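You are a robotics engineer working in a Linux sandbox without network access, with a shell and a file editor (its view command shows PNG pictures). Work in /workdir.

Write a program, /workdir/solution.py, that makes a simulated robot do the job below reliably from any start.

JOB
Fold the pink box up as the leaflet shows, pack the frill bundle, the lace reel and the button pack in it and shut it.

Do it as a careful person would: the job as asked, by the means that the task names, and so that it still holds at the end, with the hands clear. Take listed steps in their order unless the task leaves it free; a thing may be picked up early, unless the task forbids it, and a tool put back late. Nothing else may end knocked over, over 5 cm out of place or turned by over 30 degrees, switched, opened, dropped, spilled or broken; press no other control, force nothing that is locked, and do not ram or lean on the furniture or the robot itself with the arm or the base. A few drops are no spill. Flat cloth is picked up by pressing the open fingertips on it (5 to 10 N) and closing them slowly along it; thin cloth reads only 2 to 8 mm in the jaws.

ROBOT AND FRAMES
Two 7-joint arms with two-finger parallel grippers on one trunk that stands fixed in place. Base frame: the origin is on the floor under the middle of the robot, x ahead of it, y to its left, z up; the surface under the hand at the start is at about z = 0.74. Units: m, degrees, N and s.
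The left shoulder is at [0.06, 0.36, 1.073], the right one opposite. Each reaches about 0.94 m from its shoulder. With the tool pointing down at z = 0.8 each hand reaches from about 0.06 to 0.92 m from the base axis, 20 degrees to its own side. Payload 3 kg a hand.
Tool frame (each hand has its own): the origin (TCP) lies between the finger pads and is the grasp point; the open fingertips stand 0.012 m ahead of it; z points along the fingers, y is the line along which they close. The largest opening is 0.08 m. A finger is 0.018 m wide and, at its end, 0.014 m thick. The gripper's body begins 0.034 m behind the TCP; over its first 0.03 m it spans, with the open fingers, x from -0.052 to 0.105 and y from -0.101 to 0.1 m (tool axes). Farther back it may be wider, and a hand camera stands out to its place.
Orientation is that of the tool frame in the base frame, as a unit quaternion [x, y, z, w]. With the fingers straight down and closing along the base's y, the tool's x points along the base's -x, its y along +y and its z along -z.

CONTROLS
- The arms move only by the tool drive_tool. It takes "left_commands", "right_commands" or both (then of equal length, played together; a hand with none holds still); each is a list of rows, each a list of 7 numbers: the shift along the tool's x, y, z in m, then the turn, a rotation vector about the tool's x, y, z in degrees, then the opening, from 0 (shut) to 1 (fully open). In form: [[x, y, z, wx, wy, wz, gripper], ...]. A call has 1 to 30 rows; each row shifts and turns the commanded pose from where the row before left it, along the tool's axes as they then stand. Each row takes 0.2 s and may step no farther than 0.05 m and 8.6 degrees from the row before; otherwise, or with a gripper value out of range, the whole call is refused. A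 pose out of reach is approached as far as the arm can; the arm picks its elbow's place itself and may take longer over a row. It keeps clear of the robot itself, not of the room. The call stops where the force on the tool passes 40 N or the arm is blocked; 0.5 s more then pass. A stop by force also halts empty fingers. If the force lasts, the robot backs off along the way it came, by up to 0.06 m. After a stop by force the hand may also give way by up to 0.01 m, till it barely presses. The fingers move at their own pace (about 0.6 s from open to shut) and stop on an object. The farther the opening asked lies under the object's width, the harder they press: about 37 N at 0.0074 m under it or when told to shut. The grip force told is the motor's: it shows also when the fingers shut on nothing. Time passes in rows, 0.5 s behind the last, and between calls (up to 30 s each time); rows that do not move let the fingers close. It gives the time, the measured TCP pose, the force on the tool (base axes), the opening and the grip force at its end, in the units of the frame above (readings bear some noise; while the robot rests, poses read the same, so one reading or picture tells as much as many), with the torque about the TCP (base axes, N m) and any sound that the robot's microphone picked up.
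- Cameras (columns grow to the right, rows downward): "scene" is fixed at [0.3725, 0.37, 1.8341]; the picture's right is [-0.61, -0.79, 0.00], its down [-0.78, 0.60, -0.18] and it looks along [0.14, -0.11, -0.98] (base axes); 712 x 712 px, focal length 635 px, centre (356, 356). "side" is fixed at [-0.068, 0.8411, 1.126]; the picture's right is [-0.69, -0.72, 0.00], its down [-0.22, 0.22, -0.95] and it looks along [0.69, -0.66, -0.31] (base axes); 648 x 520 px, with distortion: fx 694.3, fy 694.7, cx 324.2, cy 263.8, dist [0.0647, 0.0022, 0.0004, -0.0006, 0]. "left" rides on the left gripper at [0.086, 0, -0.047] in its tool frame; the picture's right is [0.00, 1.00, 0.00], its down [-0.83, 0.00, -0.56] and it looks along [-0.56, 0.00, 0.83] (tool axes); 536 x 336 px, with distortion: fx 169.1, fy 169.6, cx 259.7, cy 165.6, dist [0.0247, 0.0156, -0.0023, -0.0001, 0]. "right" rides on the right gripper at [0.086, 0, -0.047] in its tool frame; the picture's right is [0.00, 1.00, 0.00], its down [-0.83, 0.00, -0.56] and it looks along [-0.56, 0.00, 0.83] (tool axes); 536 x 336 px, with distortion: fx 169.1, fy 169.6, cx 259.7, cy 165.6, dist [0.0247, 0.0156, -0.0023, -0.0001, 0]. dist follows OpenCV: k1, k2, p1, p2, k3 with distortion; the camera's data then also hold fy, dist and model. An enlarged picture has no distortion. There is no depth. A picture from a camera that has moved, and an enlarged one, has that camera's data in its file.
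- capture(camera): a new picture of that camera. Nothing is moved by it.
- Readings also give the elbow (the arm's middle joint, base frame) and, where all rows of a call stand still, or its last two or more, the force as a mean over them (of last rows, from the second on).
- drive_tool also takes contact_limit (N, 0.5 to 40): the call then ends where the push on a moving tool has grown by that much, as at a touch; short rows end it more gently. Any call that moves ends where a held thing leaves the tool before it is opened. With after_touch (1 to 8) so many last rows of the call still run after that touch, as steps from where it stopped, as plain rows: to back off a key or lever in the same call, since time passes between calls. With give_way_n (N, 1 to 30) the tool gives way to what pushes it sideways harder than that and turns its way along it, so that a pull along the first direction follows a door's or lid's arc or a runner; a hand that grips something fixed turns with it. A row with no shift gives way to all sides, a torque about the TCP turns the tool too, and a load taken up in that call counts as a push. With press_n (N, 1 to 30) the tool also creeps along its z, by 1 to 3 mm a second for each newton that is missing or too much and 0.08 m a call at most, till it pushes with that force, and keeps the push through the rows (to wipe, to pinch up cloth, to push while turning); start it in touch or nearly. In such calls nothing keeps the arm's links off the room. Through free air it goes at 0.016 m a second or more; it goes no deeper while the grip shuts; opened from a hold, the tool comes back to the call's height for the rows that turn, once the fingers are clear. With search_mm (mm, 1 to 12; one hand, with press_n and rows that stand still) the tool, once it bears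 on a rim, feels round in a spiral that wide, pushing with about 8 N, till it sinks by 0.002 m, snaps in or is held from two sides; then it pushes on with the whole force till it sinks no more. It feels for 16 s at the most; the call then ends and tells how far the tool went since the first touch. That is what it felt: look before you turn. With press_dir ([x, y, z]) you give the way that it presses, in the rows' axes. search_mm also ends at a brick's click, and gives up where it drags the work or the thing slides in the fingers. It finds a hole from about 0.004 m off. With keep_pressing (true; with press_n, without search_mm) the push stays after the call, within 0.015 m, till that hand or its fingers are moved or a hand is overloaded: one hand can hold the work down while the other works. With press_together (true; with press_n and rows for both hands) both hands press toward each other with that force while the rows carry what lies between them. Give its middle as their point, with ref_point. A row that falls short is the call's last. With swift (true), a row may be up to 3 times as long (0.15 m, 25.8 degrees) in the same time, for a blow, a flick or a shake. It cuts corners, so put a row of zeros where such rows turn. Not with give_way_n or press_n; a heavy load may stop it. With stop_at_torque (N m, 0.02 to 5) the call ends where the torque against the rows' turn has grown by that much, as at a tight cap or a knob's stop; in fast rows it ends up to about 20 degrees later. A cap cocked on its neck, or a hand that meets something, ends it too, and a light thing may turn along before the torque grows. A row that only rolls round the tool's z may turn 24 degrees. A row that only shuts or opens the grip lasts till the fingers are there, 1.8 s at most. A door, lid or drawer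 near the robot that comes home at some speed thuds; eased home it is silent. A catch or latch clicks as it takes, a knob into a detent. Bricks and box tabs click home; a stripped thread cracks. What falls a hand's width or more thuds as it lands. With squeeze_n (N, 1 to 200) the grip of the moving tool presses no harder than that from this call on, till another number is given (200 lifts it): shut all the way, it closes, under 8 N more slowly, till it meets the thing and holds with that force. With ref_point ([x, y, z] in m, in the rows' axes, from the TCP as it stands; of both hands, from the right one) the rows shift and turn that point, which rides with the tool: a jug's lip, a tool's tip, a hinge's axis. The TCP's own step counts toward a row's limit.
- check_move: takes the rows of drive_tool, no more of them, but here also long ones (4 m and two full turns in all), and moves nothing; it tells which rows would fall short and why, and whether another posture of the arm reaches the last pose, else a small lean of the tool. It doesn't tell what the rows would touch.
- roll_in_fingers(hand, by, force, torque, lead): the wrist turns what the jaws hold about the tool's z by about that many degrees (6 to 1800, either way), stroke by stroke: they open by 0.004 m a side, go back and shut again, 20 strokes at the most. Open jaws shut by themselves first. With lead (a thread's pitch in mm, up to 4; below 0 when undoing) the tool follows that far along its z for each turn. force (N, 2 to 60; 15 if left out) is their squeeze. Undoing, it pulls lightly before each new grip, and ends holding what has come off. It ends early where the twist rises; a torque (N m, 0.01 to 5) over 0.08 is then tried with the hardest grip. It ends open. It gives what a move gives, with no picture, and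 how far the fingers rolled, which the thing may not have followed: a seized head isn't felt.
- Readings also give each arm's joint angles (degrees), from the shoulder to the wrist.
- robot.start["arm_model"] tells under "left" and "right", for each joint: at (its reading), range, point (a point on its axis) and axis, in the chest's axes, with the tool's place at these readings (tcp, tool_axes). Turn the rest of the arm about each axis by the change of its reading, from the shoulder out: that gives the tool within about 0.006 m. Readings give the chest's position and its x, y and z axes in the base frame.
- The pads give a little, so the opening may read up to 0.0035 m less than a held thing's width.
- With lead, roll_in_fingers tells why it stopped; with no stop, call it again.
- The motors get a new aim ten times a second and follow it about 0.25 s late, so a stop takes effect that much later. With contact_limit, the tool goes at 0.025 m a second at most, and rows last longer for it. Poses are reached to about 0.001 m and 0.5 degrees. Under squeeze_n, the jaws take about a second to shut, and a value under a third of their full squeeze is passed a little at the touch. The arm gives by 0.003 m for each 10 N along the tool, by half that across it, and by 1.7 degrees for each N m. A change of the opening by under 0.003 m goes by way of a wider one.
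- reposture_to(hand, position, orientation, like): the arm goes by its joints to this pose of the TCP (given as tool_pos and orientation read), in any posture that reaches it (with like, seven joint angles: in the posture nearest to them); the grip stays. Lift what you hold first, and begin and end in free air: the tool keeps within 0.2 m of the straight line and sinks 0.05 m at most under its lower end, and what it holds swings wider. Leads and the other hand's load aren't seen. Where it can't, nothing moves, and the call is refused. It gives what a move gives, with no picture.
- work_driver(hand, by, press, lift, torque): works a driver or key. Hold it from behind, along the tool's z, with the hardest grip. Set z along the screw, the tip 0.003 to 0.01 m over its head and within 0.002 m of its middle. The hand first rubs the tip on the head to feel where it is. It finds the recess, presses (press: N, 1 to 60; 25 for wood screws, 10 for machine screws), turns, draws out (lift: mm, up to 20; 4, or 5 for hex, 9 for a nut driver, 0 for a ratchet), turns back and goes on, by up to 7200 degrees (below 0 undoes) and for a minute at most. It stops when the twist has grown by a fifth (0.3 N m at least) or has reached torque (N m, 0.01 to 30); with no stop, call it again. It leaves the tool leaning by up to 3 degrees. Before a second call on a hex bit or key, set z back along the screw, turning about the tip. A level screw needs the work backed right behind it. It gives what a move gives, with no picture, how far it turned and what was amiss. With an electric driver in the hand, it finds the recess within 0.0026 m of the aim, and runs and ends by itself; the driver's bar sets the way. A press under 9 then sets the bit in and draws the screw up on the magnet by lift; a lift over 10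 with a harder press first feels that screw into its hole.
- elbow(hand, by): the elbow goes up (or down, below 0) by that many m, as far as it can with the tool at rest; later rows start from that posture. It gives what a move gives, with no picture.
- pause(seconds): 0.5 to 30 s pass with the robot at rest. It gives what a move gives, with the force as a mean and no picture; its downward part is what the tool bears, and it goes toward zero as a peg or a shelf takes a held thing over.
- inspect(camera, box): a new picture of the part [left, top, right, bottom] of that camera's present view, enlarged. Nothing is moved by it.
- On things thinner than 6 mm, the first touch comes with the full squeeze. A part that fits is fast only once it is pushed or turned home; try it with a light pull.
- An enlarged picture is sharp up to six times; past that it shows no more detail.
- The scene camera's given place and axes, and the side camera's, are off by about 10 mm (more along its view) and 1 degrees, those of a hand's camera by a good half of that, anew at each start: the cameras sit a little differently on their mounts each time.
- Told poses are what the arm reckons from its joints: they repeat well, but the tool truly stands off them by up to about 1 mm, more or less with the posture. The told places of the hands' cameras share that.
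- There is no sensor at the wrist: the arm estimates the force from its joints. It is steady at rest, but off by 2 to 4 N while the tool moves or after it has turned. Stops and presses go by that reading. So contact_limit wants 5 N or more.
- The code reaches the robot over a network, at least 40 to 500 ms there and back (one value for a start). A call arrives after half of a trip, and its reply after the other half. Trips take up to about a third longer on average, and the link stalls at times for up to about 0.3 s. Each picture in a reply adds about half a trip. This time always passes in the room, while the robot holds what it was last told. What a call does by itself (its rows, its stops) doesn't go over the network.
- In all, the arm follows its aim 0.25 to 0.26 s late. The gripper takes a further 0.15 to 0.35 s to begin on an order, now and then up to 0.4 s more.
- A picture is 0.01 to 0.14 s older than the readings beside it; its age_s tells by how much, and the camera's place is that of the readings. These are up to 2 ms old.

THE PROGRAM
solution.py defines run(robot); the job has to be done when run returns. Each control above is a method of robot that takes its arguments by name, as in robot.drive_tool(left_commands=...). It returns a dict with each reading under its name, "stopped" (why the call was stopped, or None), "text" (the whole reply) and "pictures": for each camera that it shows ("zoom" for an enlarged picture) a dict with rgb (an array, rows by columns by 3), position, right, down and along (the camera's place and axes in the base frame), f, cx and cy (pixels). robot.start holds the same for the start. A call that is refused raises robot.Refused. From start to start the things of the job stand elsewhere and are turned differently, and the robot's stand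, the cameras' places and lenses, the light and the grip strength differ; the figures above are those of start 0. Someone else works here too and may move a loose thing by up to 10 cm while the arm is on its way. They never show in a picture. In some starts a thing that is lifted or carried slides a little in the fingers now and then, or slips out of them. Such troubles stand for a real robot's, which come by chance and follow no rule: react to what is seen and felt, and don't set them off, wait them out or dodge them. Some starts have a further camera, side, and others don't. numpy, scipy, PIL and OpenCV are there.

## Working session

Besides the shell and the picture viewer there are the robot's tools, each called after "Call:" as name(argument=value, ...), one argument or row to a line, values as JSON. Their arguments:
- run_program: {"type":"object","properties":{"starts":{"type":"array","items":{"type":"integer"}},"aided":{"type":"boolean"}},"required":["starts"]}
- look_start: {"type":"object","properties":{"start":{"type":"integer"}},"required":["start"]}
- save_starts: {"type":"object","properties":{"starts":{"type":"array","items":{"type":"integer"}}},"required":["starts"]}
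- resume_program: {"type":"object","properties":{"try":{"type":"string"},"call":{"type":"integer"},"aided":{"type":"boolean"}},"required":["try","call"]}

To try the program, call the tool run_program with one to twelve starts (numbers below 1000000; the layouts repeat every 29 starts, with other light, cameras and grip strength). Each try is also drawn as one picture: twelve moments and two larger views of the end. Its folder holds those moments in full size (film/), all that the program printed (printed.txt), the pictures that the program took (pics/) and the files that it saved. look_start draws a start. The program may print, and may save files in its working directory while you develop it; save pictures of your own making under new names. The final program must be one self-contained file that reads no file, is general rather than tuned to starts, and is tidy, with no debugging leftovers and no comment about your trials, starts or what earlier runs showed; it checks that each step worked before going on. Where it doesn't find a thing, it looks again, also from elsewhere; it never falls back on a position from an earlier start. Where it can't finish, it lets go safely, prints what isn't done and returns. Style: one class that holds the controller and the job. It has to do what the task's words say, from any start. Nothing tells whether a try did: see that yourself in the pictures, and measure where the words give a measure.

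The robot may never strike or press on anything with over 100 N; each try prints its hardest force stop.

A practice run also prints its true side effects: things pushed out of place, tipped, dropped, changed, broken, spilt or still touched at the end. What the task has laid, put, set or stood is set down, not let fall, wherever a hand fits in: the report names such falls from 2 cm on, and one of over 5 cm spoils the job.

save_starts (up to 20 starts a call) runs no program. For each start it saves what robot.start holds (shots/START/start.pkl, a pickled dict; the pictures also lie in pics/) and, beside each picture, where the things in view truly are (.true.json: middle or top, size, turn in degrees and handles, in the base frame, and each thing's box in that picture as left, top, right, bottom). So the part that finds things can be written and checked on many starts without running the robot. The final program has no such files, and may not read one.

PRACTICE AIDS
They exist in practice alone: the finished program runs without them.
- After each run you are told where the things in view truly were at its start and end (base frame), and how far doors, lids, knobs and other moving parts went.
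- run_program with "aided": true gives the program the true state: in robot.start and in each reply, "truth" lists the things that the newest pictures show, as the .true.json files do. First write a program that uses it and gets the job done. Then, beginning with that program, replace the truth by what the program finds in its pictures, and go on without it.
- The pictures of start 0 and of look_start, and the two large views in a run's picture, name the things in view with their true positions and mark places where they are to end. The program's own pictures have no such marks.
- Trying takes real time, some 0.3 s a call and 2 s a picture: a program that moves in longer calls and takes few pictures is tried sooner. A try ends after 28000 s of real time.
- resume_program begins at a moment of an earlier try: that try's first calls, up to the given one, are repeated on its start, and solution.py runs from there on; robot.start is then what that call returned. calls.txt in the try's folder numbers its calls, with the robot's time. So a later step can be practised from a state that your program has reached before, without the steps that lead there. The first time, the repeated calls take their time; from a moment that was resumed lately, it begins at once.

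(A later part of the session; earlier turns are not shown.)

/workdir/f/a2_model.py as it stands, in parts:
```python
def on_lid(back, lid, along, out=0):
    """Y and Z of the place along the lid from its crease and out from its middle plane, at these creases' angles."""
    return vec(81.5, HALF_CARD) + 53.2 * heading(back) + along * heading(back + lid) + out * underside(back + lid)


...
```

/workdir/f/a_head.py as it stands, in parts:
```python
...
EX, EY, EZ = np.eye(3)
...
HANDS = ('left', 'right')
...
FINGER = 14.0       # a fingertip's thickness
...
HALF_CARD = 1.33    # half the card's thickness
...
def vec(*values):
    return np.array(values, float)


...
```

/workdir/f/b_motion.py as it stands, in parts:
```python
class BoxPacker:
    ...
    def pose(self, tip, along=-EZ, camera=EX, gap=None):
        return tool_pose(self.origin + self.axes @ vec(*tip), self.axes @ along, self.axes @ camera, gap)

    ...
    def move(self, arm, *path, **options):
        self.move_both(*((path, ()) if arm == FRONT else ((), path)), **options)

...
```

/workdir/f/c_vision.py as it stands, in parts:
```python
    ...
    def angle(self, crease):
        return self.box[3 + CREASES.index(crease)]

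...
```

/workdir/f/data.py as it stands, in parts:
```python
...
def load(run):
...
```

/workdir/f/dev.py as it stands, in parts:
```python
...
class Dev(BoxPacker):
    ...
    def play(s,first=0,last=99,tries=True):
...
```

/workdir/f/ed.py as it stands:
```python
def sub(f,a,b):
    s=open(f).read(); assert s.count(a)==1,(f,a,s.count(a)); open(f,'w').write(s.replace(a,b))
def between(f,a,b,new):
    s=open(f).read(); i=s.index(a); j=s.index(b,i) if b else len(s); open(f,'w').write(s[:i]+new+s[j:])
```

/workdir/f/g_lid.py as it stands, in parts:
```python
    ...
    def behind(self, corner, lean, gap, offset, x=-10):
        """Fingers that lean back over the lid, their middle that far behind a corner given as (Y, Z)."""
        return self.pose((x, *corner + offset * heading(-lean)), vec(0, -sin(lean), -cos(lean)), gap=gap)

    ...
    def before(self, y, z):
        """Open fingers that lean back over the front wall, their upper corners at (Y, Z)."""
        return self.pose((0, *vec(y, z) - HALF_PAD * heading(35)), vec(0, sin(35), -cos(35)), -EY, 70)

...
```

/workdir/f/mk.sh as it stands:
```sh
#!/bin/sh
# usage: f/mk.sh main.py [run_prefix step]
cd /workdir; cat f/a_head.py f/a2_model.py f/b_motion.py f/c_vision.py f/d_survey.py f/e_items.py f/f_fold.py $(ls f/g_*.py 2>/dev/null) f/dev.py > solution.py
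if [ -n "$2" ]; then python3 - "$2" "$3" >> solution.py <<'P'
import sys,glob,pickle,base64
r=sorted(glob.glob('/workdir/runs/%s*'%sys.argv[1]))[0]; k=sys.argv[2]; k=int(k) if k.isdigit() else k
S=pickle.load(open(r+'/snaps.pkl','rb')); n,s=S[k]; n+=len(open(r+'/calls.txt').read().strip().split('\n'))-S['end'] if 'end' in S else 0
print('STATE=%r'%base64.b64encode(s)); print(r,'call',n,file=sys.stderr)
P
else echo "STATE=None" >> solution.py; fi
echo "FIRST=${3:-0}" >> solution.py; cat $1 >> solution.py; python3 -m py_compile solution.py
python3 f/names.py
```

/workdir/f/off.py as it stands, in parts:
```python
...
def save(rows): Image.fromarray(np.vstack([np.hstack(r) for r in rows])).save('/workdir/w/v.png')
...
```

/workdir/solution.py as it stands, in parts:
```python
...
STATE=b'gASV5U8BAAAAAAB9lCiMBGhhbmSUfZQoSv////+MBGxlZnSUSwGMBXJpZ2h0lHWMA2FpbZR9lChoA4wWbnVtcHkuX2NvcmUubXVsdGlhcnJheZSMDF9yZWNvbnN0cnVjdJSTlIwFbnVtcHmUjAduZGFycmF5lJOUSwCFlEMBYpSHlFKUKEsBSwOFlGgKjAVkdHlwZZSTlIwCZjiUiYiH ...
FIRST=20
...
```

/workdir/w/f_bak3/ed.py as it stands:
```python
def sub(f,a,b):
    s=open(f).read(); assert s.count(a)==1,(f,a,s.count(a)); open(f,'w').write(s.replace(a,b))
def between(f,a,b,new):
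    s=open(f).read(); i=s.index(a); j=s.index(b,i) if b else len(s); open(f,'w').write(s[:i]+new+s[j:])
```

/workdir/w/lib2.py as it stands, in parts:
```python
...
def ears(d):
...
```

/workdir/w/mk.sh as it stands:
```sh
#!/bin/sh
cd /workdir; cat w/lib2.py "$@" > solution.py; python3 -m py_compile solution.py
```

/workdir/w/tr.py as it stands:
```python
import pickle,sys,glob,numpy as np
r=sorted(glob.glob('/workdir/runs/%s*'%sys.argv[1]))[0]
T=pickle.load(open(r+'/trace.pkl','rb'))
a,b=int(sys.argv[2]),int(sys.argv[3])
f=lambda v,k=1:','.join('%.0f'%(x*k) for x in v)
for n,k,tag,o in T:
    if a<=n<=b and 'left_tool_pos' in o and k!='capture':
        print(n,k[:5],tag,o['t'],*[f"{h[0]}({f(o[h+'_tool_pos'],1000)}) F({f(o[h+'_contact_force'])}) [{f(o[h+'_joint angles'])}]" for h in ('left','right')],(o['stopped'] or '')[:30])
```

```bash
cd /workdir; head -32 runs/110_start70/printed.txt | cut -c1-220
```

```text
20;   13: F(1,-73,69) F(-2,-2,0) g70.0 L(2,333,230) F(1,-2,2) g79.9 fw=90 wt=81 iw=98 bw=20 lid=26 fl=61 sF=90 wF=88 eFf=90 eFb=82 sN=89 wN=87 eNb=81 |2,-1 y0 t0
  14: F(1,-73,62) F(2,-2,16) g70.0 L(2,333,230) F(0,-2,2) g79.9  |2,-1 y0 t0
  15: F(1,-73,62) F(2,-2,16) g70.0 L(-10,244,182) F(-3,-3,1) g79.9  |2,-1 y0 t0
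  16: F(1,-73,62) F(2,-1,16) g70.0 L(-10,203,137) F(-1,-3,2) g79.9  |2,-1 y0 t0
  17: F(0,-73,62) F(2,-1,15) g70.0 L(-10,39,181) F(-1,-2,1) g50.3 bw=58 lid=55 |2,-1 y0 t0
  18: F(0,-73,68) F(-1,-2,-2) g70.0 L(-10,40,181) F(-1,-2,0) g50.3  |2,-1 y1 t0
  19: F(0,-236,124) F(-2,0,-1) g70.0 L(-10,40,181) F(-1,-3,0) g50.3 bw=55 eFb=87 eNb=87 |3,-15 y1 t0
  STOP 20: F(0,-238,124) F(-3,-2,-2) g70.0 L(-16,-53,131) F(-1,-1,3) g54.4 bw=42 lid=72 fl=110 |-1,-107 y0 t0
    []
Trying again, as stopped in row 22 (right hand): the force on the tool passed its limit at 50 N (the readings are from after the stop); the commanded pose is now the measured one.
  21: F(0,-237,125) F(-2,-2,-1) g79.9 L(-15,-52,132) F(-1,-1,0) g70.4 bw=38 fl=70 eFb=85 |-1,-113 y0 t0
  22: F(1,-263,161) F(-1,-1,-3) g79.9 L(-15,-52,176) F(-1,-1,-0) g70.4 bw=43 lid=54 fl=68 |-1,-121 y0 t0
  23: F(0,-313,170) F(-1,0,-3) g79.9 L(-15,-2,176) F(-1,-1,-1) g70.4 bw=34 lid=45 |-1,-121 y0 t0
  24: F(1,-190,200) F(0,1,-1) g79.9 L(1,331,230) F(1,-4,2) g79.6 bw=24 eFb=82 eNb=82 |-1,-121 y0 t0
  settle 1 [0.9 1.3] [1.  0.5]
  look 0.91 e[ 2.8 -1.8 -0.3] wt=69/81 lid=37/45 
  28: F(5,-70,200) F(-1,1,0) g79.9 L(66,602,290) F(-2,-3,-0) g79.6  |3,-2 y0 t0
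  29: F(-100,-8,71) F(0,0,-1) g43.9 L(66,602,290) F(-2,-2,-0) g79.6 lid=34 |3,-2 y0 t0
  30: F(-100,-9,38) F(0,-1,-2) g43.9 L(65,602,290) F(-1,-1,-0) g79.6  |3,-2 y0 t0
  31: F(-100,-9,38) F(-1,-1,-2) g2.0 L(65,602,290) F(-1,-1,-0) g79.6  |3,-2 y0 t0
  32: F(-99,-9,38) F(-2,0,0) g2.0 L(60,480,290) F(-2,-1,-0) g79.6  |3,-2 y0 t0
  33: F(-99,-9,38) F(-2,0,-1) g30.3 L(60,480,290) F(-2,-1,-0) g79.6  |3,-2 y0 t0
  34: F(-100,-9,113) F(-1,0,-2) g30.3 L(60,480,290) F(-1,-1,-1) g79.6  |3,-2 y0 t0
  35: F(1,-189,200) F(0,0,-1) g79.9 L(0,330,230) F(1,-3,3) g79.6  |3,-2 y0 t0
  settle 1 [1.2 0.3] [0.7 0.3]
  look 0.99 e[ 2.1 -0.8 -0.5] wt=69/81 
  39: F(1,-73,70) F(-2,-3,-1) g70.0 L(-4,331,230) F(0,-3,2) g79.6  |2,-1 y1 t0
  40: F(0,-73,62) F(2,-2,16) g70.0 L(-4,331,230) F(0,-3,2) g79.6  |2,-1 y1 t0
  41: F(0,-73,62) F(1,-3,16) g70.0 L(-10,216,207) F(-1,-3,2) g79.6  |2,-1 y0 t0
  42: F(0,-73,62) F(2,-3,17) g70.0 L(-10,184,156) F(-2,-4,1) g79.6  |2,-1 y1 t0
  43: F(0,-73,62) F(0,-2,16) g70.0 L(-10,39,181) F(-1,-2,1) g49.6 lid=64 eFb=86 |2,-1 y0 t0
  44: F(0,-73,68) F(-3,-3,-2) g70.0 L(-10,39,181) F(-1,-3,1) g49.6  |2,-1 y0 t0
```

```bash
cd /workdir/f; cat > e.py <<'E'
from ed import *
between('g_lid.py',"    def lower_lid(self):","        for deeper in (0, 3, 6):",'''    def at_lid(self, angles, along, lean, gap, corner, out=0):
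        """Fingers with one of their corners on the lid: -2 and -1 are the rear finger's, 1 and 2 the front one's."""
        offset = np.sign(corner) * (gap / 2 + FINGER * (abs(corner) - 1))
        return self.behind(on_lid(*angles, along, HALF_CARD + out), lean, gap, offset)

    def stand_lid(self, first):
        """Pushes the lid past upright by its end, and walks down it to its crease. Returns the creases' angles."""
        def astride(angles, out=0, away=0):
            slope = angles.sum()
            return self.at_lid(angles, 125 + away, min(58, 150 - slope), np.interp(slope, (94, 110), (78, 50)), -1, out)

        lid = np.interp(first[1], (10, 28), (32, 54))
        upright, last = vec(122 - lid, lid), vec(90, 32)
        self.move(LID, astride(first, 10, 60))
        self.move(LID, astride(first, 10), step=15)
        self.move(LID, *map(astride, np.linspace(first, upright, 15)), step=15, slack=15)
        self.move(LID, self.at_lid(upright, 125, 58, 50, -1), self.at_lid(upright, 111, 72, 50, -2), step=10, swing=6)
        self.move(LID, *(self.at_lid(upright, 100, 72, gap, -2) for gap in (50, 40, 30, 20, 10, 4)),
                  self.at_lid(last, 42, 72, 4, -2), step=10)
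        self.move(LID, self.at_lid(last, 42, 58, 4, -2),
                  *(self.at_lid(last, 74, 56 - gap / 4, gap, 2) for gap in range(4, 69, 8)), step=10, swing=4)
        return last

    def lower_lid(self):
        """Brings the lid down over the box; the other hand clamps the front wall till the flap comes near."""
        def pushing(angles, out=0):
            return self.at_lid(angles, 74, np.interp(angles.sum(), (90, 158), (55, 18)), 68, 2, out)

        def clamping(back, height):
            return self.pose((0, -83 - back, height), vec(0, 1, -1), -EY, 70)

        angles = vec(self.angle('back wall'), self.angle('lid'))
        clamped = angles.sum() < 130
        if clamped:
            self.move(FRONT, clamping(50, 140), clamping(0, 68), step=30)
            self.move(FRONT, clamping(0, 51), step=2)
        if angles.sum() < 90:
            angles = self.stand_lid(angles)
        else:
            self.move(LID, pushing(angles, 80))
            self.move(LID, pushing(angles, 10), step=15)
        if clamped:
            lid = max(48, angles[1] + 4)
            self.move(LID, *map(pushing, np.linspace(angles, (138 - lid, lid), 10)))
            self.move(FRONT, clamping(0, 62), step=3)
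            angles = vec(138 - lid, lid)
        self.move(FRONT, self.before(-150, 104), step=35)
        self.move(LID, *map(pushing, np.linspace(angles, (90, 68), 7)))

    def tuck_flap(self):
        """One hand steers the lid by its rear corner while the other guides the flap into the box."""
        def astride(slope):
            rear = vec(83.3, 42)
            spans = [on_lid(90, 90 - slope, along, HALF_CARD) - rear for along in np.arange(40, 80, 0.2)]
            span = min(spans, key=lambda each: abs(np.linalg.norm(each) - 68))
            return self.behind(rear + (8, 0), np.degrees(np.arctan2(span[1], -span[0])), 68, -34)

        self.move(LID, astride(21), step=10, swing=4)
''')
E
python3 e.py; cd ..; cat > f/m2.py <<'E'
class Split(Dev):
    def take(s,camera):
        v=super().take(camera)
        if camera in HANDS and OLD: v['position']=vec(*s.robot.last['pictures'][camera]['position'])*1000
        return v
    def lower_lid(s):
        s.verbose=True; super().lower_lid()
    def tuck_flap(s):
        super().tuck_flap(); s.verbose=False
OLD=True
def run(robot):
    d=Split(robot,STATE); d.play(FIRST,FIRST+1,False)
E
f/mk.sh f/m2.py 107_start70 20
```

```text
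/workdir/runs/107_start70 call 429
```

Call:
resume_program(
  try="107_start70",
  call=429,
  aided=true,
)

```text
start 70: the program ran to its end; ended at 863 s after 19 calls; force stops 1, the hardest at 47 N; side effects: box front is still touched; box lid is still touched; picture: runs/111_start70/film.png
truly, at the start (base frame, m): pink box middle [0.527, 0.117, 0.741], turned -179.0 degrees; frill bundle middle [0.369, 0.333, 0.75], turned -104.0 degrees; pink box inside top [0.527, 0.115, 0.743], turned -179.0 degrees; lace reel middle [0.513, -0.315, 0.75], turned 19.0 degrees; button pack middle [0.411, -0.267, 0.75], turned -13.0 degrees; pink box inner wall middle [0.524, 0.284, 0.741], turned to -0.0 degrees (shut 90.0, open 0.0); pink box wall top middle [0.524, 0.255, 0.741], turned to -0.0 degrees (shut 90.0, open 0.0); pink box left front ear middle [0.653, 0.227, 0.741], turned to -0.0 degrees (shut 90.0, open 0.0); pink box front wall middle [0.525, 0.225, 0.741], turned to -0.0 degrees (shut 90.0, open 0.0); pink box left lid wing middle [0.649, -0.095, 0.741], turned to 0.0 degrees (shut 90.0, open 0.0); pink box lid flap middle [0.533, -0.193, 0.741], turned to 0.0 degrees (shut 90.0, open 0.0); pink box left side middle [0.655, 0.119, 0.741], turned to 0.0 degrees (shut 90.0, open 0.0); pink box right front ear middle [0.397, 0.222, 0.741], turned to -0.0 degrees (shut 90.0, open 0.0); box leaflet middle [0.803, 0.022, 0.873], turned -88.0 degrees; pink box lid middle [0.531, -0.094, 0.741], turned to 0.0 degrees (shut 90.0, open 0.0); yellow t-shirt middle [0.722, -0.444, 0.748], its own corners (two of the hem, then the upper outer ends) [[0.788, -0.323, 0.742], [0.781, -0.324, 0.756], [0.859, -0.424, 0.749], [0.868, -0.435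, 0.75]], the middle of its top edge [0.626, -0.346, 0.763], 32% lying open
truly, at the end (base frame, m): pink box middle [0.479, 0.036, 0.741], turned -180.0 degrees; frill bundle middle [0.513, 0.05, 0.753], turned 4.0 degrees; pink box inside top [0.479, 0.034, 0.743], turned -180.0 degrees; lace reel middle [0.515, -0.009, 0.753], turned -68.0 degrees; button pack middle [0.429, 0.0, 0.753], turned -90.0 degrees; pink box wall top middle [0.479, 0.114, 0.795], turned to 80.9 degrees (shut 90.0, open 0.0); pink box lid middle [0.48, -0.026, 0.855], turned to 55.7 degrees (shut 90.0, open 0.0); pink box front wall middle [0.479, 0.117, 0.768], turned to 90.0 degrees (shut 90.0, open 0.0); pink box inner wall middle [0.479, 0.11, 0.769], turned to 98.2 degrees (shut 90.0, open 0.0); pink box lid flap middle [0.479, 0.038, 0.918], turned to 61.0 degrees (shut 90.0, open 0.0); pink box right front ear middle [0.407, 0.114, 0.768], turned to 89.6 degrees (shut 90.0, open 0.0); pink box left lid wing middle [0.577, -0.006, 0.847], turned to 88.4 degrees (shut 90.0, open 0.0); pink box back wall middle [0.48, -0.056, 0.766], turned to 66.8 degrees (shut 90.0, open 0.0); pink box right lid wing middle [0.382, -0.007, 0.847], turned to 87.2 degrees (shut 90.0, open 0.0); pink box left back ear middle [0.552, -0.043, 0.768], turned to 88.3 degrees (shut 90.0, open 0.0); pink box left side middle [0.581, 0.037, 0.768], turned to 89.9 degrees (shut 90.0, open 0.0)
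truly, parts that move: pink box inner wall turns from 90 (shut) to 0 (open) degrees: -0 at the start, -0 to 98.3 on the way, 98.2 at the end; pink box wall top turns from 90 (shut) to 0 (open) degrees: -0 at the start, -0 to 80.9 on the way, 80.9 at the end; pink box left front ear turns from 90 (shut) to 0 (open) degrees: -0 at the start, -0 to -0 on the way, -0 at the end; pink box front wall turns from 90 (shut) to 0 (open) degrees: -0 at the start, -0 to 90.2 on the way, 90 at the end; pink box left lid wing turns from 90 (shut) to 0 (open) degrees: 0 at the start, 0 to 88.5 on the way, 88.4 at the end; pink box lid flap turns from 90 (shut) to 0 (open) degrees: 0 at the start, 0 to 61.1 on the way, 61 at the end; pink box left side turns from 90 (shut) to 0 (open) degrees: 0 at the start, 0 to 89.9 on the way, 89.9 at the end; pink box right front ear turns from 90 (shut) to 0 (open) degrees: -0 at the start, -0 to 90.5 on the way, 89.6 at the end
20;   13: F(1,-82,68) F(-4,-2,-1) g70.0 L(2,333,230) F(1,-2,2) g79.9 fw=90 wt=81 iw=98 bw=20 lid=26 fl=61 sF=90 wF=88 eFb=82 sN=89 wN=87 eNf=90 eNb=81 |2,-1 y0 t0
  14: F(-1,-84,55) F(0,-5,8) g70.0 L(1,333,230) F(0,-3,1) g79.9  |2,-1 y0 t0
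  15: F(-1,-84,55) F(0,-5,9) g70.0 L(-11,244,182) F(-1,-4,1) g79.9  |2,-0 y0 t0
  16: F(-1,-84,55) F(0,-4,9) g70.0 L(-10,204,137) F(-1,-4,2) g79.9  |2,-0 y0 t0
  17: F(-1,-84,54) F(-1,-4,8) g70.0 L(-10,15,169) F(-2,2,2) g50.7 bw=64 lid=58 |2,-0 y0 t0
  18: F(-1,-84,54) F(-2,-5,6) g70.0 L(-10,33,183) F(-1,-4,2) g50.3  |2,-0 y0 t0
  STOP 19: F(-2,-85,56) F(-4,-3,2) g69.7 L(-12,52,135) F(0,-4,2) g4.4 bw=67 lid=56 eFb=88 |2,-3 y0 t0
    []
FAILED stopped in row 12 (right hand): the force on the tool passed its limit at 47 N (the readings are from after the stop); the commanded pose is now the measured one
t 863.4 calls 19  |2,-3 y0 t0
```

```bash
cd /workdir; python3 w/tr.py 111_start70 13 20; ls runs/111_start70/film; python3 - <<'E'
import pickle
T=pickle.load(open('/workdir/runs/111_start70/trace.pkl','rb')); print(T[-1][3])
from PIL import Image
i=Image.open('/workdir/runs/111_start70/film.png'); print(i.size); i.crop((0,int(i.height*.55),i.width,i.height)).save('/workdir/w/v.png')
E
```

```text
13 drive 20 847.0 l(480,123,817) F(4,2,-1) [3,20,18,139,84,36,-148] r(480,-301,982) F(-1,2,2) [-24,-16,32,148,12,46,-91] 
14 drive 20 849.4 l(482,125,803) F(-0,5,8) [3,23,18,138,86,36,-151] r(480,-301,982) F(0,3,1) [-24,-16,32,148,12,46,-91] 
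15 drive 20 852.6 l(482,125,803) F(0,5,9) [3,23,18,138,86,36,-151] r(492,-222,928) F(1,4,1) [-26,5,26,144,70,61,-53] 
16 drive 20 854.2 l(482,125,803) F(0,4,9) [3,23,18,138,86,36,-151] r(491,-181,884) F(1,4,2) [-22,13,29,142,76,54,-58] 
17 drive 20 858.4 l(482,125,803) F(1,4,8) [3,23,17,138,86,36,-151] r(491,12,920) F(2,-2,2) [8,14,32,132,39,23,3] 
18 drive 20 860.6 l(482,125,803) F(2,5,6) [3,23,17,138,86,36,-151] r(491,-11,927) F(1,4,2) [-23,23,49,134,95,48,-62] 
19 drive 20 863.4 l(483,126,804) F(4,3,2) [3,23,17,138,86,36,-151] r(494,-31,878) F(0,4,2) [-22,30,44,133,93,48,-69] stopped in row 12 (right hand)
00_817s.png
01_817s.png
02_817s.png
03_861s.png
04_861s.png
05_861s.png
06_861s.png
07_861s.png
08_861s.png
09_863s.png
10_863s.png
11_863s.png
{'stopped': 'stopped in row 12 (right hand): the force on the tool passed its limit at 47 N (the readings are from after the stop); the commanded pose is now the measured one', 't': 863.4, 'left_tool_pos': [0.4832, 0.1265, 0.8042], 'left_orientation': [0.654, 0.652, -0.269, 0.274], 'left_contact_force': [4.4, 3.1, 1.7], 'left_wrist_torque': [-0.54, 0.39, -0.33], 'left_finger_gap': 0.0697, 'left_finger_force': 0.2, 'left_joint angles': [3.2, 22.7, 17.4, 138.0, 85.9, 35.7, -151.2], 'left_elbow': [0.2531, 0.3251, 1.3338], 'right_tool_pos': [0.4935, -0.0309, 0.8783], 'right_orientation': [-0.004, 0.805, 0.593, 0.002], 'right_contact_force': [0.0, 4.2, 2.4], 'right_wrist_torque': [-0.17, 0.33, 0.2], 'right_finger_gap': 0.0044, 'right_finger_force': 0.1, 'right_joint angles': [-21.7, 30.5, 44.3, 133.4, 92.8, 48.1, -68.6], 'right_elbow': [0.278, -0.384, 1.3149]}
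(1280, 1000)
```

View /workdir/w/v.png

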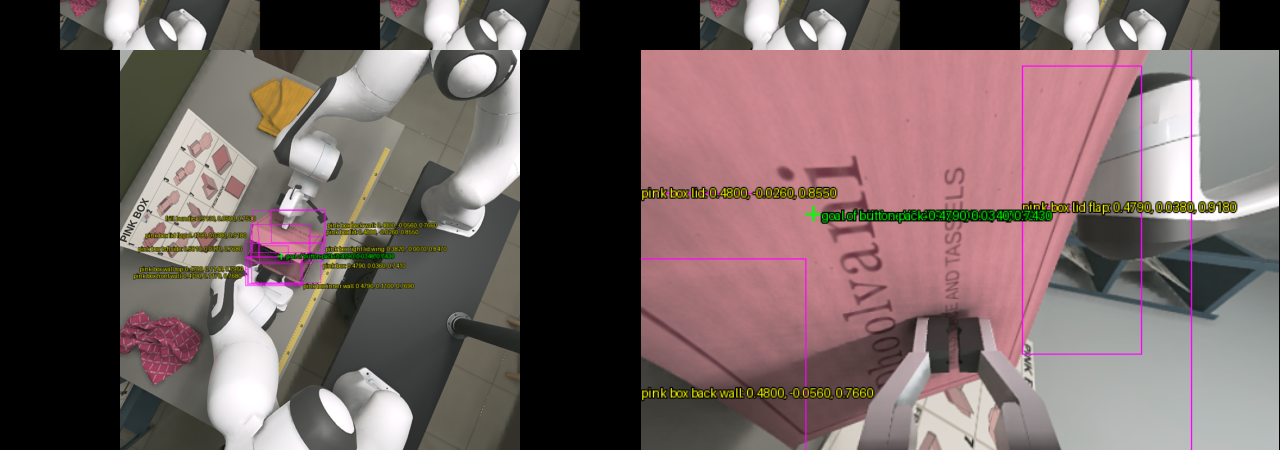

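```bash
cd /workdir/f; cat > e.py <<'E'
from ed import *
between('g_lid.py',"    def stand_lid(self, first):","    def tuck_flap(self):",'''    def stand_lid(self, first):
        """Pushes the lid past upright by its end, and walks down it to the front finger. Returns the creases' angles."""
        def astride(angles, out=0, away=0):
            slope = angles.sum()
            return self.at_lid(angles, 125 + away, min(58, 150 - slope), np.interp(slope, (94, 110), (78, 50)), -1, out)

        lid = np.interp(first[1], (10, 28), (26, 52))
        upright = vec(116 - lid, lid)
        self.move(LID, astride(first, 10, 60))
        self.move(LID, astride(first, 10), step=15)
        self.move(LID, *map(astride, np.linspace(first, upright, 14)), step=15, slack=15)
        self.move(LID, self.at_lid(upright, 125, 64, 50, -1), self.at_lid(upright, 111, 76, 50, -2), step=10, swing=6)
        self.move(LID, *(self.at_lid(upright, 105, 76, gap, -2) for gap in (50, 40, 30, 20, 10, 4)),
                  self.at_lid(upright, 65, 76, 4, -2), step=10)
        self.move(LID, self.at_lid(upright, 65, 64, 4, -2),
                  *(self.at_lid(upright, 97, 62 - gap / 4, gap, 2) for gap in range(4, 69, 8)), step=10, swing=4)
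        return upright

    def lower_lid(self):
        """Brings the lid down over the box; the other hand clamps the front wall till the flap comes near.

        The lower the back wall, the nearer to it the lid is pushed: else the wings would come down on the ears.
        """
        def pushing(place, out=0):
            return self.at_lid(place[:2], place[2], np.interp(sum(place[:2]), (90, 158), (49, 18)), 68, 2, out)

        def clamping(back, height):
            return self.pose((0, -83 - back, height), vec(0, 1, -1), -EY, 70)

        angles = vec(self.angle('back wall'), self.angle('lid'))
        low, clamped = angles.sum() < 92, angles.sum() < 130
        if clamped:
            self.move(FRONT, clamping(50, 140), clamping(0, 68), step=30)
            self.move(FRONT, clamping(0, 49), step=2)
        angles = self.stand_lid(angles) if low else angles
        place = vec(*angles, np.interp(angles[0], (50, 65, 90), (44, 34, 66)))
        if not low:
            self.move(LID, pushing(place, 80))
        self.move(LID, pushing(place, 0 if low else 10), step=10)
        if clamped:
            first, place = place, vec(88, max(50, place[1]), place[2] + 6)
            self.move(LID, *map(pushing, np.linspace(first, place, 10)))
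            self.move(FRONT, clamping(4, 60), step=3)
        self.move(FRONT, self.before(-150, 104), step=35)
        self.move(LID, *map(pushing, np.linspace(place, (90, 68, 74), 7)))

''')
E
python3 e.py; cd ..; f/mk.sh f/m2.py 107_start70 20
```

```text
/workdir/runs/107_start70 call 429
```

Call:
resume_program(
  try="107_start70",
  call=429,
  aided=true,
)

```text
start 70: the program ran to its end; ended at 870 s after 22 calls; force stops 1, the hardest at 40 N; side effects: box front is still touched; box lid is still touched; picture: runs/112_start70/film.png
truly, at the start (base frame, m): pink box middle [0.527, 0.117, 0.741], turned -179.0 degrees; frill bundle middle [0.369, 0.333, 0.75], turned -104.0 degrees; pink box inside top [0.527, 0.115, 0.743], turned -179.0 degrees; lace reel middle [0.513, -0.315, 0.75], turned 19.0 degrees; button pack middle [0.411, -0.267, 0.75], turned -13.0 degrees; pink box inner wall middle [0.524, 0.284, 0.741], turned to -0.0 degrees (shut 90.0, open 0.0); pink box wall top middle [0.524, 0.255, 0.741], turned to -0.0 degrees (shut 90.0, open 0.0); pink box left front ear middle [0.653, 0.227, 0.741], turned to -0.0 degrees (shut 90.0, open 0.0); pink box front wall middle [0.525, 0.225, 0.741], turned to -0.0 degrees (shut 90.0, open 0.0); pink box left lid wing middle [0.649, -0.095, 0.741], turned to 0.0 degrees (shut 90.0, open 0.0); pink box lid flap middle [0.533, -0.193, 0.741], turned to 0.0 degrees (shut 90.0, open 0.0); pink box left side middle [0.655, 0.119, 0.741], turned to 0.0 degrees (shut 90.0, open 0.0); pink box right front ear middle [0.397, 0.222, 0.741], turned to -0.0 degrees (shut 90.0, open 0.0); box leaflet middle [0.803, 0.022, 0.873], turned -88.0 degrees; pink box lid middle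 [0.531, -0.094, 0.741], turned to 0.0 degrees (shut 90.0, open 0.0); yellow t-shirt middle [0.722, -0.444, 0.748], its own corners (two of the hem, then the upper outer ends) [[0.788, -0.323, 0.742], [0.781, -0.324, 0.756], [0.859, -0.424, 0.749], [0.868, -0.435, 0.75]], the middle of its top edge [0.626, -0.346, 0.763], 32% lying open
truly, at the end (base frame, m): pink box middle [0.48, 0.034, 0.741], turned -180.0 degrees; frill bundle middle [0.513, 0.05, 0.753], turned 3.0 degrees; pink box inside top [0.48, 0.033, 0.743], turned -180.0 degrees; lace reel middle [0.513, -0.002, 0.753], turned -61.0 degrees; button pack middle [0.426, 0.015, 0.753], turned -89.0 degrees; pink box wall top middle [0.479, 0.112, 0.795], turned to 81.0 degrees (shut 90.0, open 0.0); pink box front wall middle [0.479, 0.116, 0.768], turned to 90.5 degrees (shut 90.0, open 0.0); pink box inner wall middle [0.479, 0.109, 0.769], turned to 98.1 degrees (shut 90.0, open 0.0); pink box back wall middle [0.48, -0.059, 0.765], turned to 64.3 degrees (shut 90.0, open 0.0); pink box lid middle [0.48, -0.029, 0.854], turned to 57.9 degrees (shut 90.0, open 0.0); pink box right front ear middle [0.406, 0.112, 0.769], turned to 90.6 degrees (shut 90.0, open 0.0); pink box left back ear middle [0.553, -0.043, 0.769], turned to 90.5 degrees (shut 90.0, open 0.0); pink box right back ear middle [0.408, -0.044, 0.769], turned to 90.8 degrees (shut 90.0, open 0.0); pink box left lid wing middle [0.578, -0.01, 0.846], turned to 86.0 degrees (shut 90.0, open 0.0); pink box left side middle [0.582, 0.035, 0.768], turned to 88.9 degrees (shut 90.0, open 0.0); pink box right lid wing middle [0.381, -0.011, 0.846], turned to 85.8 degrees (shut 90.0, open 0.0)
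truly, parts that move: pink box inner wall turns from 90 (shut) to 0 (open) degrees: -0 at the start, -0 to 98.3 on the way, 98.1 at the end; pink box wall top turns from 90 (shut) to 0 (open) degrees: -0 at the start, -0 to 81 on the way, 81 at the end; pink box left front ear turns from 90 (shut) to 0 (open) degrees: -0 at the start, -0 to -0 on the way, -0 at the end; pink box front wall turns from 90 (shut) to 0 (open) degrees: -0 at the start, -0 to 90.5 on the way, 90.5 at the end; pink box left lid wing turns from 90 (shut) to 0 (open) degrees: 0 at the start, 0 to 88.1 on the way, 86 at the end; pink box lid flap turns from 90 (shut) to 0 (open) degrees: 0 at the start, 0 to 61.1 on the way, 61 at the end; pink box left side turns from 90 (shut) to 0 (open) degrees: 0 at the start, 0 to 89.7 on the way, 88.9 at the end; pink box right front ear turns from 90 (shut) to 0 (open) degrees: -0 at the start, -0 to 90.8 on the way, 90.6 at the end
20;   13: F(0,-83,68) F(-3,-1,-1) g69.7 L(1,332,230) F(1,-2,2) g79.9 fw=90 wt=81 iw=98 bw=21 lid=26 fl=61 sF=90 wF=88 eFb=82 sN=89 wN=87 eNf=90 eNb=81 |3,-1 y0 t0
  14: F(-1,-84,54) F(0,-5,12) g69.7 L(1,332,230) F(0,-2,2) g79.9  |3,-1 y0 t0
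  15: F(-1,-84,54) F(0,-6,12) g69.7 L(-10,244,181) F(-2,-3,0) g79.9  |3,-1 y0 t0
  16: F(-1,-84,54) F(-1,-5,12) g69.7 L(-10,204,137) F(0,-2,1) g79.9  |3,-1 y0 t0
  17: F(-1,-84,53) F(-1,-5,11) g69.7 L(-10,31,176) F(-3,0,-0) g50.7 bw=60 lid=56 |3,-0 y0 t0
  18: F(-1,-84,53) F(-2,-6,11) g69.7 L(-10,48,188) F(-1,-4,1) g50.7  |3,-0 y0 t0
  19: F(-1,-85,53) F(-2,-6,10) g69.7 L(-10,75,124) F(-1,-5,6) g3.7 bw=56 lid=63 eFb=87 eNb=87 |3,-0 y0 t0
  20: F(-1,-85,53) F(-2,-6,9) g69.7 L(-10,98,104) F(-2,-4,2) g68.3 lid=60 |3,-0 y0 t0
  21: F(-1,-85,53) F(-3,-6,8) g69.7 L(-11,131,55) F(-2,1,11) g68.7 lid=64 |3,-0 y0 t0
  STOP 22: F(-2,-86,54) F(2,-6,5) g70.0 L(-12,119,62) F(-3,-1,3) g68.3 bw=64 lid=58 wF=86 eFb=90 eNb=91 |2,-2 y0 t0
    []
FAILED stopped in row 7 (left hand): the force on the tool passed its limit at 40 N (the readings are from after the stop); the commanded pose is now the measured one
t 869.8 calls 22  |2,-2 y0 t0
```

```bash
cd /workdir/f; ls; cat g_lid.py; cat mk.sh fin.sh
```

```text
a2_model.py
a_head.py
air.py
ang.py
b_motion.py
c_vision.py
d_survey.py
data.py
dev.py
dry.py
e.py
e_items.py
ed.py
f_fold.py
fin.sh
g_lid.py
g_z.py
m1.py
m2.py
mk.sh
names.py
off.py
old_fold.txt
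old_fold2.txt
p1.py
t1.py
t10.py
t11.py
t12.py
t13.py
t14.py
t15.py
t16.py
t17.py
t18.py
t2.py
t3.py
t4.py
t5.py
t6.py
t7.py
t8.py
t9.py

    # ---------------------------------------------------------------- back wall, flap and wings

    def fold_back_and_flap(self):
        """Tips the box to pinch the lid's flap, raises the back wall by it, and then bends the flap over."""
        def at(back, lid, angle, gap=None, away=14):
            y, z = on_lid(back, lid, 153) + away * heading(angle)
            return self.pose((30, y, z), -vec(0, *heading(angle)), gap=gap)

        def tipped(pose, part=1):
            return self.pitched(pose, 10 * part, (0, -83, 0))

        first, lid, flap = map(self.angle, ('back wall', 'lid', 'flap'))
        if flap > 50:
            return
        self.grip_side(FRONT, FAR, -48, 26)
        if first + lid > 18:
            slope = max(first + lid + flap, 35)
            self.move(LID, at(first, lid, slope, 72, 90))
            self.move(LID, at(first, lid, slope), step=15)
            self.grip(LID, 1, 6)
        else:
            hold, parts = self.on_side(FRONT, FAR, 90, 36, -48, 26), np.linspace(0, 1, 6)[1:]
            self.move(FRONT, tipped(hold), swing=3)
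            self.move(LID, tipped(at(18, 0, 45, 72, 90)), tipped(at(first - 4.5, lid, 35 + flap, 72, 60)))
            self.move(LID, tipped(at(first - 4.5, lid, 35 + flap)), step=15)
            self.grip(LID, 1, 6)
            rising = map(at, first - 4.5 + (25 - first) * parts, 5 * parts, 55 + (flap - 20) * (1 - parts))
            self.move_both([tipped(hold, 1 - part) for part in parts], list(map(tipped, rising, 1 - parts)))
        backs = np.linspace(max(first, 25), 84, 13)
        self.move(LID, *map(at, backs, np.minimum(backs / 4, 10), 42 + 0.7 * backs), slack=40)
        self.wait(3)
        self.move(LID, *(at(back, back / 10, 100) for back in np.linspace(76, 0, 13)))
        self.move(LID, at(0, 0, 104), at(0, 0, 108))
        self.wait(6)
        self.move(LID, *(at(back, 0, angle) for back, angle in zip(np.linspace(0, 12, 6), np.linspace(100, 76, 6))))
        self.move(LID, self.shifted(LID, gap=30), still=3)
        self.move(LID, at(12, 0, 76, away=110))
        self.let_go(FRONT)
        self.expect({'back wall': 11, 'lid': 3, 'flap': 60})
        self.look('back wall', 'lid', 'flap')
        if self.angle('flap') < 35:
            raise RuntimeError('the flap did not stay folded')

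    def raise_back_wall(self):
        """Stands back wall and lid up again by pushing under the lid's end; the two creases share the bend."""
        def at(back, clear=0, rise=0):
            lid = 0.6 * back + 3
            crease, lean = on_lid(back, lid, 0), np.interp(back + lid, (10, 30, 60, 105), (24, 40, 40, 22))
            lap = np.interp(back + lid, (3, 11, 35, 60), (-10, 0, 10, 22))
            return self.behind(crease + leading_corner(back + lid, lean, 153, lap) + (clear, rise), lean, 0, FINGER)

        first = np.clip(0.7 * self.angle('back wall') + 0.5 * self.angle('lid') - 2, 0, 40)
        self.grip_side(FRONT, FAR, -48, 30)
        self.move(LID, at(first, 80, 70), at(first, 35), step=30)
        self.move(LID, at(first, 3), step=8)
        self.move(LID, *map(at, np.linspace(first + 2, 66, 20)), slack=40)
        self.wait(6)
        self.move(LID, *map(at, np.linspace(60, 25, 8)), at(18, 20), at(18, 70))
        self.move(LID, *self.aloft(LID))
        self.let_go(FRONT)
        self.expect({'back wall': 36, 'lid': 8, 'flap': 62})
        self.look('back wall', 'lid')
        if self.angle('back wall') + self.angle('lid') < 28:
            raise RuntimeError('the back wall did not stay up')

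    def behind(self, corner, lean, gap, offset, x=-10):
        """Fingers that lean back over the lid, their middle that far behind a corner given as (Y, Z)."""
        return self.pose((x, *corner + offset * heading(-lean)), vec(0, -sin(lean), -cos(lean)), gap=gap)

    # ---------------------------------------------------------------- packing

    def in_box(self, x, y, angle):
        """The base frame's x, y and yaw of a place in the box."""
        along = self.axes @ vec(*heading(angle), 0)
        return vec(*(self.origin + self.axes @ vec(x, y, 0))[:2], np.degrees(np.arctan2(along[1], along[0])))

    def inside(self):
        """The map's cells within the box, clear of where the wings and the flap come down."""
        return self.footprint([self.in_box(x, y, 0)[:2] for x, y in mirrored([(97, -68), (97, 82)])], np.zeros(3))

    def pack(self, name):
        """Carries an item low to the box's side, finds the box once more, and sets the item down in it.

        An item that has slipped into the box is taken up again, or left there if the fingers cannot get at it.
        """
        try:
            arm = self.pick(name)
        except RuntimeError:
            if self.held or self.inside()[self.item_cells(name)].mean() < 0.6:
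                raise
            self.withdraw()
            self.look()
            return
        if self.lean.any():
            self.set_aside(arm, name, self.work_zone())
            return self.pack(name)
        goal, source = self.in_box(*PACKED[name]), self.items[name][:2]
        camera, distance = self.easy_heading(arm, goal[2]), np.linalg.norm(source - goal[:2])
        self.move(-arm, *self.lookout(-arm))
        if distance > 240:
            self.move(arm, self.hover(goal[:2] + (source - goal[:2]) * 240 / distance, camera, 42), step=25, swing=6)
        if not self.find_box([self.take(self.hand[-arm])], ()):
            raise RuntimeError('the box is not where it was')
        goal = self.in_box(*PACKED[name])
        camera += wrap(goal[2] - camera, 180)
        self.move(arm, *self.lifted(arm, 80), self.hover(goal, camera, 80), step=25, swing=6)
        self.set_down(arm, name, goal, camera, 2 * HALF_CARD)
        found = self.find_item(name, [self.take(self.hand[arm])], self.spots_around(goal, 35, 7))
        self.look()
        if found is None:
            raise RuntimeError(f'the {name} is not seen in the box')
        self.items[name] = found
        if not self.inside()[self.item_cells(name)].all():
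            raise RuntimeError(f'the {name} lies in the way of the lid')

    # ---------------------------------------------------------------- shutting

    def before(self, y, z):
        """Open fingers that lean back over the front wall, their upper corners at (Y, Z)."""
        return self.pose((0, *vec(y, z) - HALF_PAD * heading(35)), vec(0, sin(35), -cos(35)), -EY, 70)

    def at_lid(self, angles, along, lean, gap, corner, out=0):
        """Fingers with one of their corners on the lid: -2 and -1 are the rear finger's, 1 and 2 the front one's."""
        offset = np.sign(corner) * (gap / 2 + FINGER * (abs(corner) - 1))
        return self.behind(on_lid(*angles, along, HALF_CARD + out), lean, gap, offset)

    def stand_lid(self, first):
        """Pushes the lid past upright by its end, and walks down it to the front finger. Returns the creases' angles."""
        def astride(angles, out=0, away=0):
            slope = angles.sum()
            return self.at_lid(angles, 125 + away, min(58, 150 - slope), np.interp(slope, (94, 110), (78, 50)), -1, out)

        lid = np.interp(first[1], (10, 28), (26, 52))
        upright = vec(116 - lid, lid)
        self.move(LID, astride(first, 10, 60))
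        self.move(LID, astride(first, 10), step=15)
        self.move(LID, *map(astride, np.linspace(first, upright, 14)), step=15, slack=15)
        self.move(LID, self.at_lid(upright, 125, 64, 50, -1), self.at_lid(upright, 111, 76, 50, -2), step=10, swing=6)
        self.move(LID, *(self.at_lid(upright, 105, 76, gap, -2) for gap in (50, 40, 30, 20, 10, 4)),
                  self.at_lid(upright, 65, 76, 4, -2), step=10)
        self.move(LID, self.at_lid(upright, 65, 64, 4, -2),
                  *(self.at_lid(upright, 97, 62 - gap / 4, gap, 2) for gap in range(4, 69, 8)), step=10, swing=4)
        return upright

    def lower_lid(self):
        """Brings the lid down over the box; the other hand clamps the front wall till the flap comes near.

        The lower the back wall, the nearer to it the lid is pushed: else the wings would come down on the ears.
        """
        def pushing(place, out=0):
            return self.at_lid(place[:2], place[2], np.interp(sum(place[:2]), (90, 158), (49, 18)), 68, 2, out)

        def clamping(back, height):
            return self.pose((0, -83 - back, height), vec(0, 1, -1), -EY, 70)

        angles = vec(self.angle('back wall'), self.angle('lid'))
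        low, clamped = angles.sum() < 92, angles.sum() < 130
        if clamped:
            self.move(FRONT, clamping(50, 140), clamping(0, 68), step=30)
            self.move(FRONT, clamping(0, 49), step=2)
        angles = self.stand_lid(angles) if low else angles
        place = vec(*angles, np.interp(angles[0], (50, 65, 90), (44, 34, 66)))
        if not low:
            self.move(LID, pushing(place, 80))
        self.move(LID, pushing(place, 0 if low else 10), step=10)
        if clamped:
            first, place = place, vec(88, max(50, place[1]), place[2] + 6)
            self.move(LID, *map(pushing, np.linspace(first, place, 10)))
            self.move(FRONT, clamping(4, 60), step=3)
        self.move(FRONT, self.before(-150, 104), step=35)
        self.move(LID, *map(pushing, np.linspace(place, (90, 68, 74), 7)))

    def tuck_flap(self):
        """One hand steers the lid by its rear corner while the other guides the flap into the box."""
        def astride(slope):
            rear = vec(83.3, 42)
            spans = [on_lid(90, 90 - slope, along, HALF_CARD) - rear for along in np.arange(40, 80, 0.2)]
            span = min(spans, key=lambda each: abs(np.linalg.norm(each) - 68))
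            return self.behind(rear + (8, 0), np.degrees(np.arctan2(span[1], -span[0])), 68, -34)

        self.move(LID, astride(21), step=10, swing=4)
        for deeper in (0, 3, 6):
            self.move(FRONT, self.before(-133, 104 + deeper), step=20)
            self.move(FRONT, *map(self.before, (-103, -91, -79, -61 + deeper), vec(104, 98, 90, 85) + deeper), step=5)
            self.move_both(list(map(self.before, vec(-61, -62, -63, -64, -66, -69) + deeper, (82, 77, 72, 69, 69, 69))),
                           list(map(astride, (19, 17, 15, 13, 11, 9))))
            if self.force(LID)[2] < 8:
                self.move(FRONT, self.before(-88, 72), self.before(-113, 110), step=15)
                return self.move(LID, *map(astride, (6, 4, 2, 0)))
            self.move(LID, *map(astride, (13, 17, 21)))
            self.move(FRONT, self.before(-133, 69), step=10)
        raise RuntimeError('the flap did not go into the box')

    def shut(self):
        if self.angle('back wall') + self.angle('lid') < 160:
            self.lower_lid()
            self.tuck_flap()
        self.move(FRONT, self.before(-48, 100), self.before(-48, 85), step=15)
        self.move(FRONT, self.before(-48, 65), step=3)
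        self.wait(8)
        self.move(LID, self.shifted(LID, (0, 5, 3)), self.shifted(LID, (0, 20, 60)), step=10)
        self.move(FRONT, self.before(-48, 80), self.before(-103, 150), step=15)
        self.wait(5)
        self.expect({'back wall': 88, 'lid': 92, 'flap': 88})
        self.look('back wall', 'lid')
        if self.angle('back wall') + self.angle('lid') < 174:
            raise RuntimeError('the lid did not stay shut')
#!/bin/sh
# usage: f/mk.sh main.py [run_prefix step]
cd /workdir; cat f/a_head.py f/a2_model.py f/b_motion.py f/c_vision.py f/d_survey.py f/e_items.py f/f_fold.py $(ls f/g_*.py 2>/dev/null) f/dev.py > solution.py
if [ -n "$2" ]; then python3 - "$2" "$3" >> solution.py <<'P'
import sys,glob,pickle,base64
r=sorted(glob.glob('/workdir/runs/%s*'%sys.argv[1]))[0]; k=sys.argv[2]; k=int(k) if k.isdigit() else k
S=pickle.load(open(r+'/snaps.pkl','rb')); n,s=S[k]; n+=len(open(r+'/calls.txt').read().strip().split('\n'))-S['end'] if 'end' in S else 0
print('STATE=%r'%base64.b64encode(s)); print(r,'call',n,file=sys.stderr)
P
else echo "STATE=None" >> solution.py; fi
echo "FIRST=${3:-0}" >> solution.py; cat $1 >> solution.py; python3 -m py_compile solution.py
python3 f/names.py
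#!/bin/sh
cd /workdir; cat f/a_head.py f/a2_model.py > solution.py; echo >> solution.py
cat f/b_motion.py f/c_vision.py f/d_survey.py f/e_items.py f/f_fold.py f/g_lid.py f/g_z.py >> solution.py
printf '\n\ndef run(robot):\n    BoxPacker(robot).run()\n' >> solution.py
python3 -m py_compile solution.py; python3 f/names.py
```

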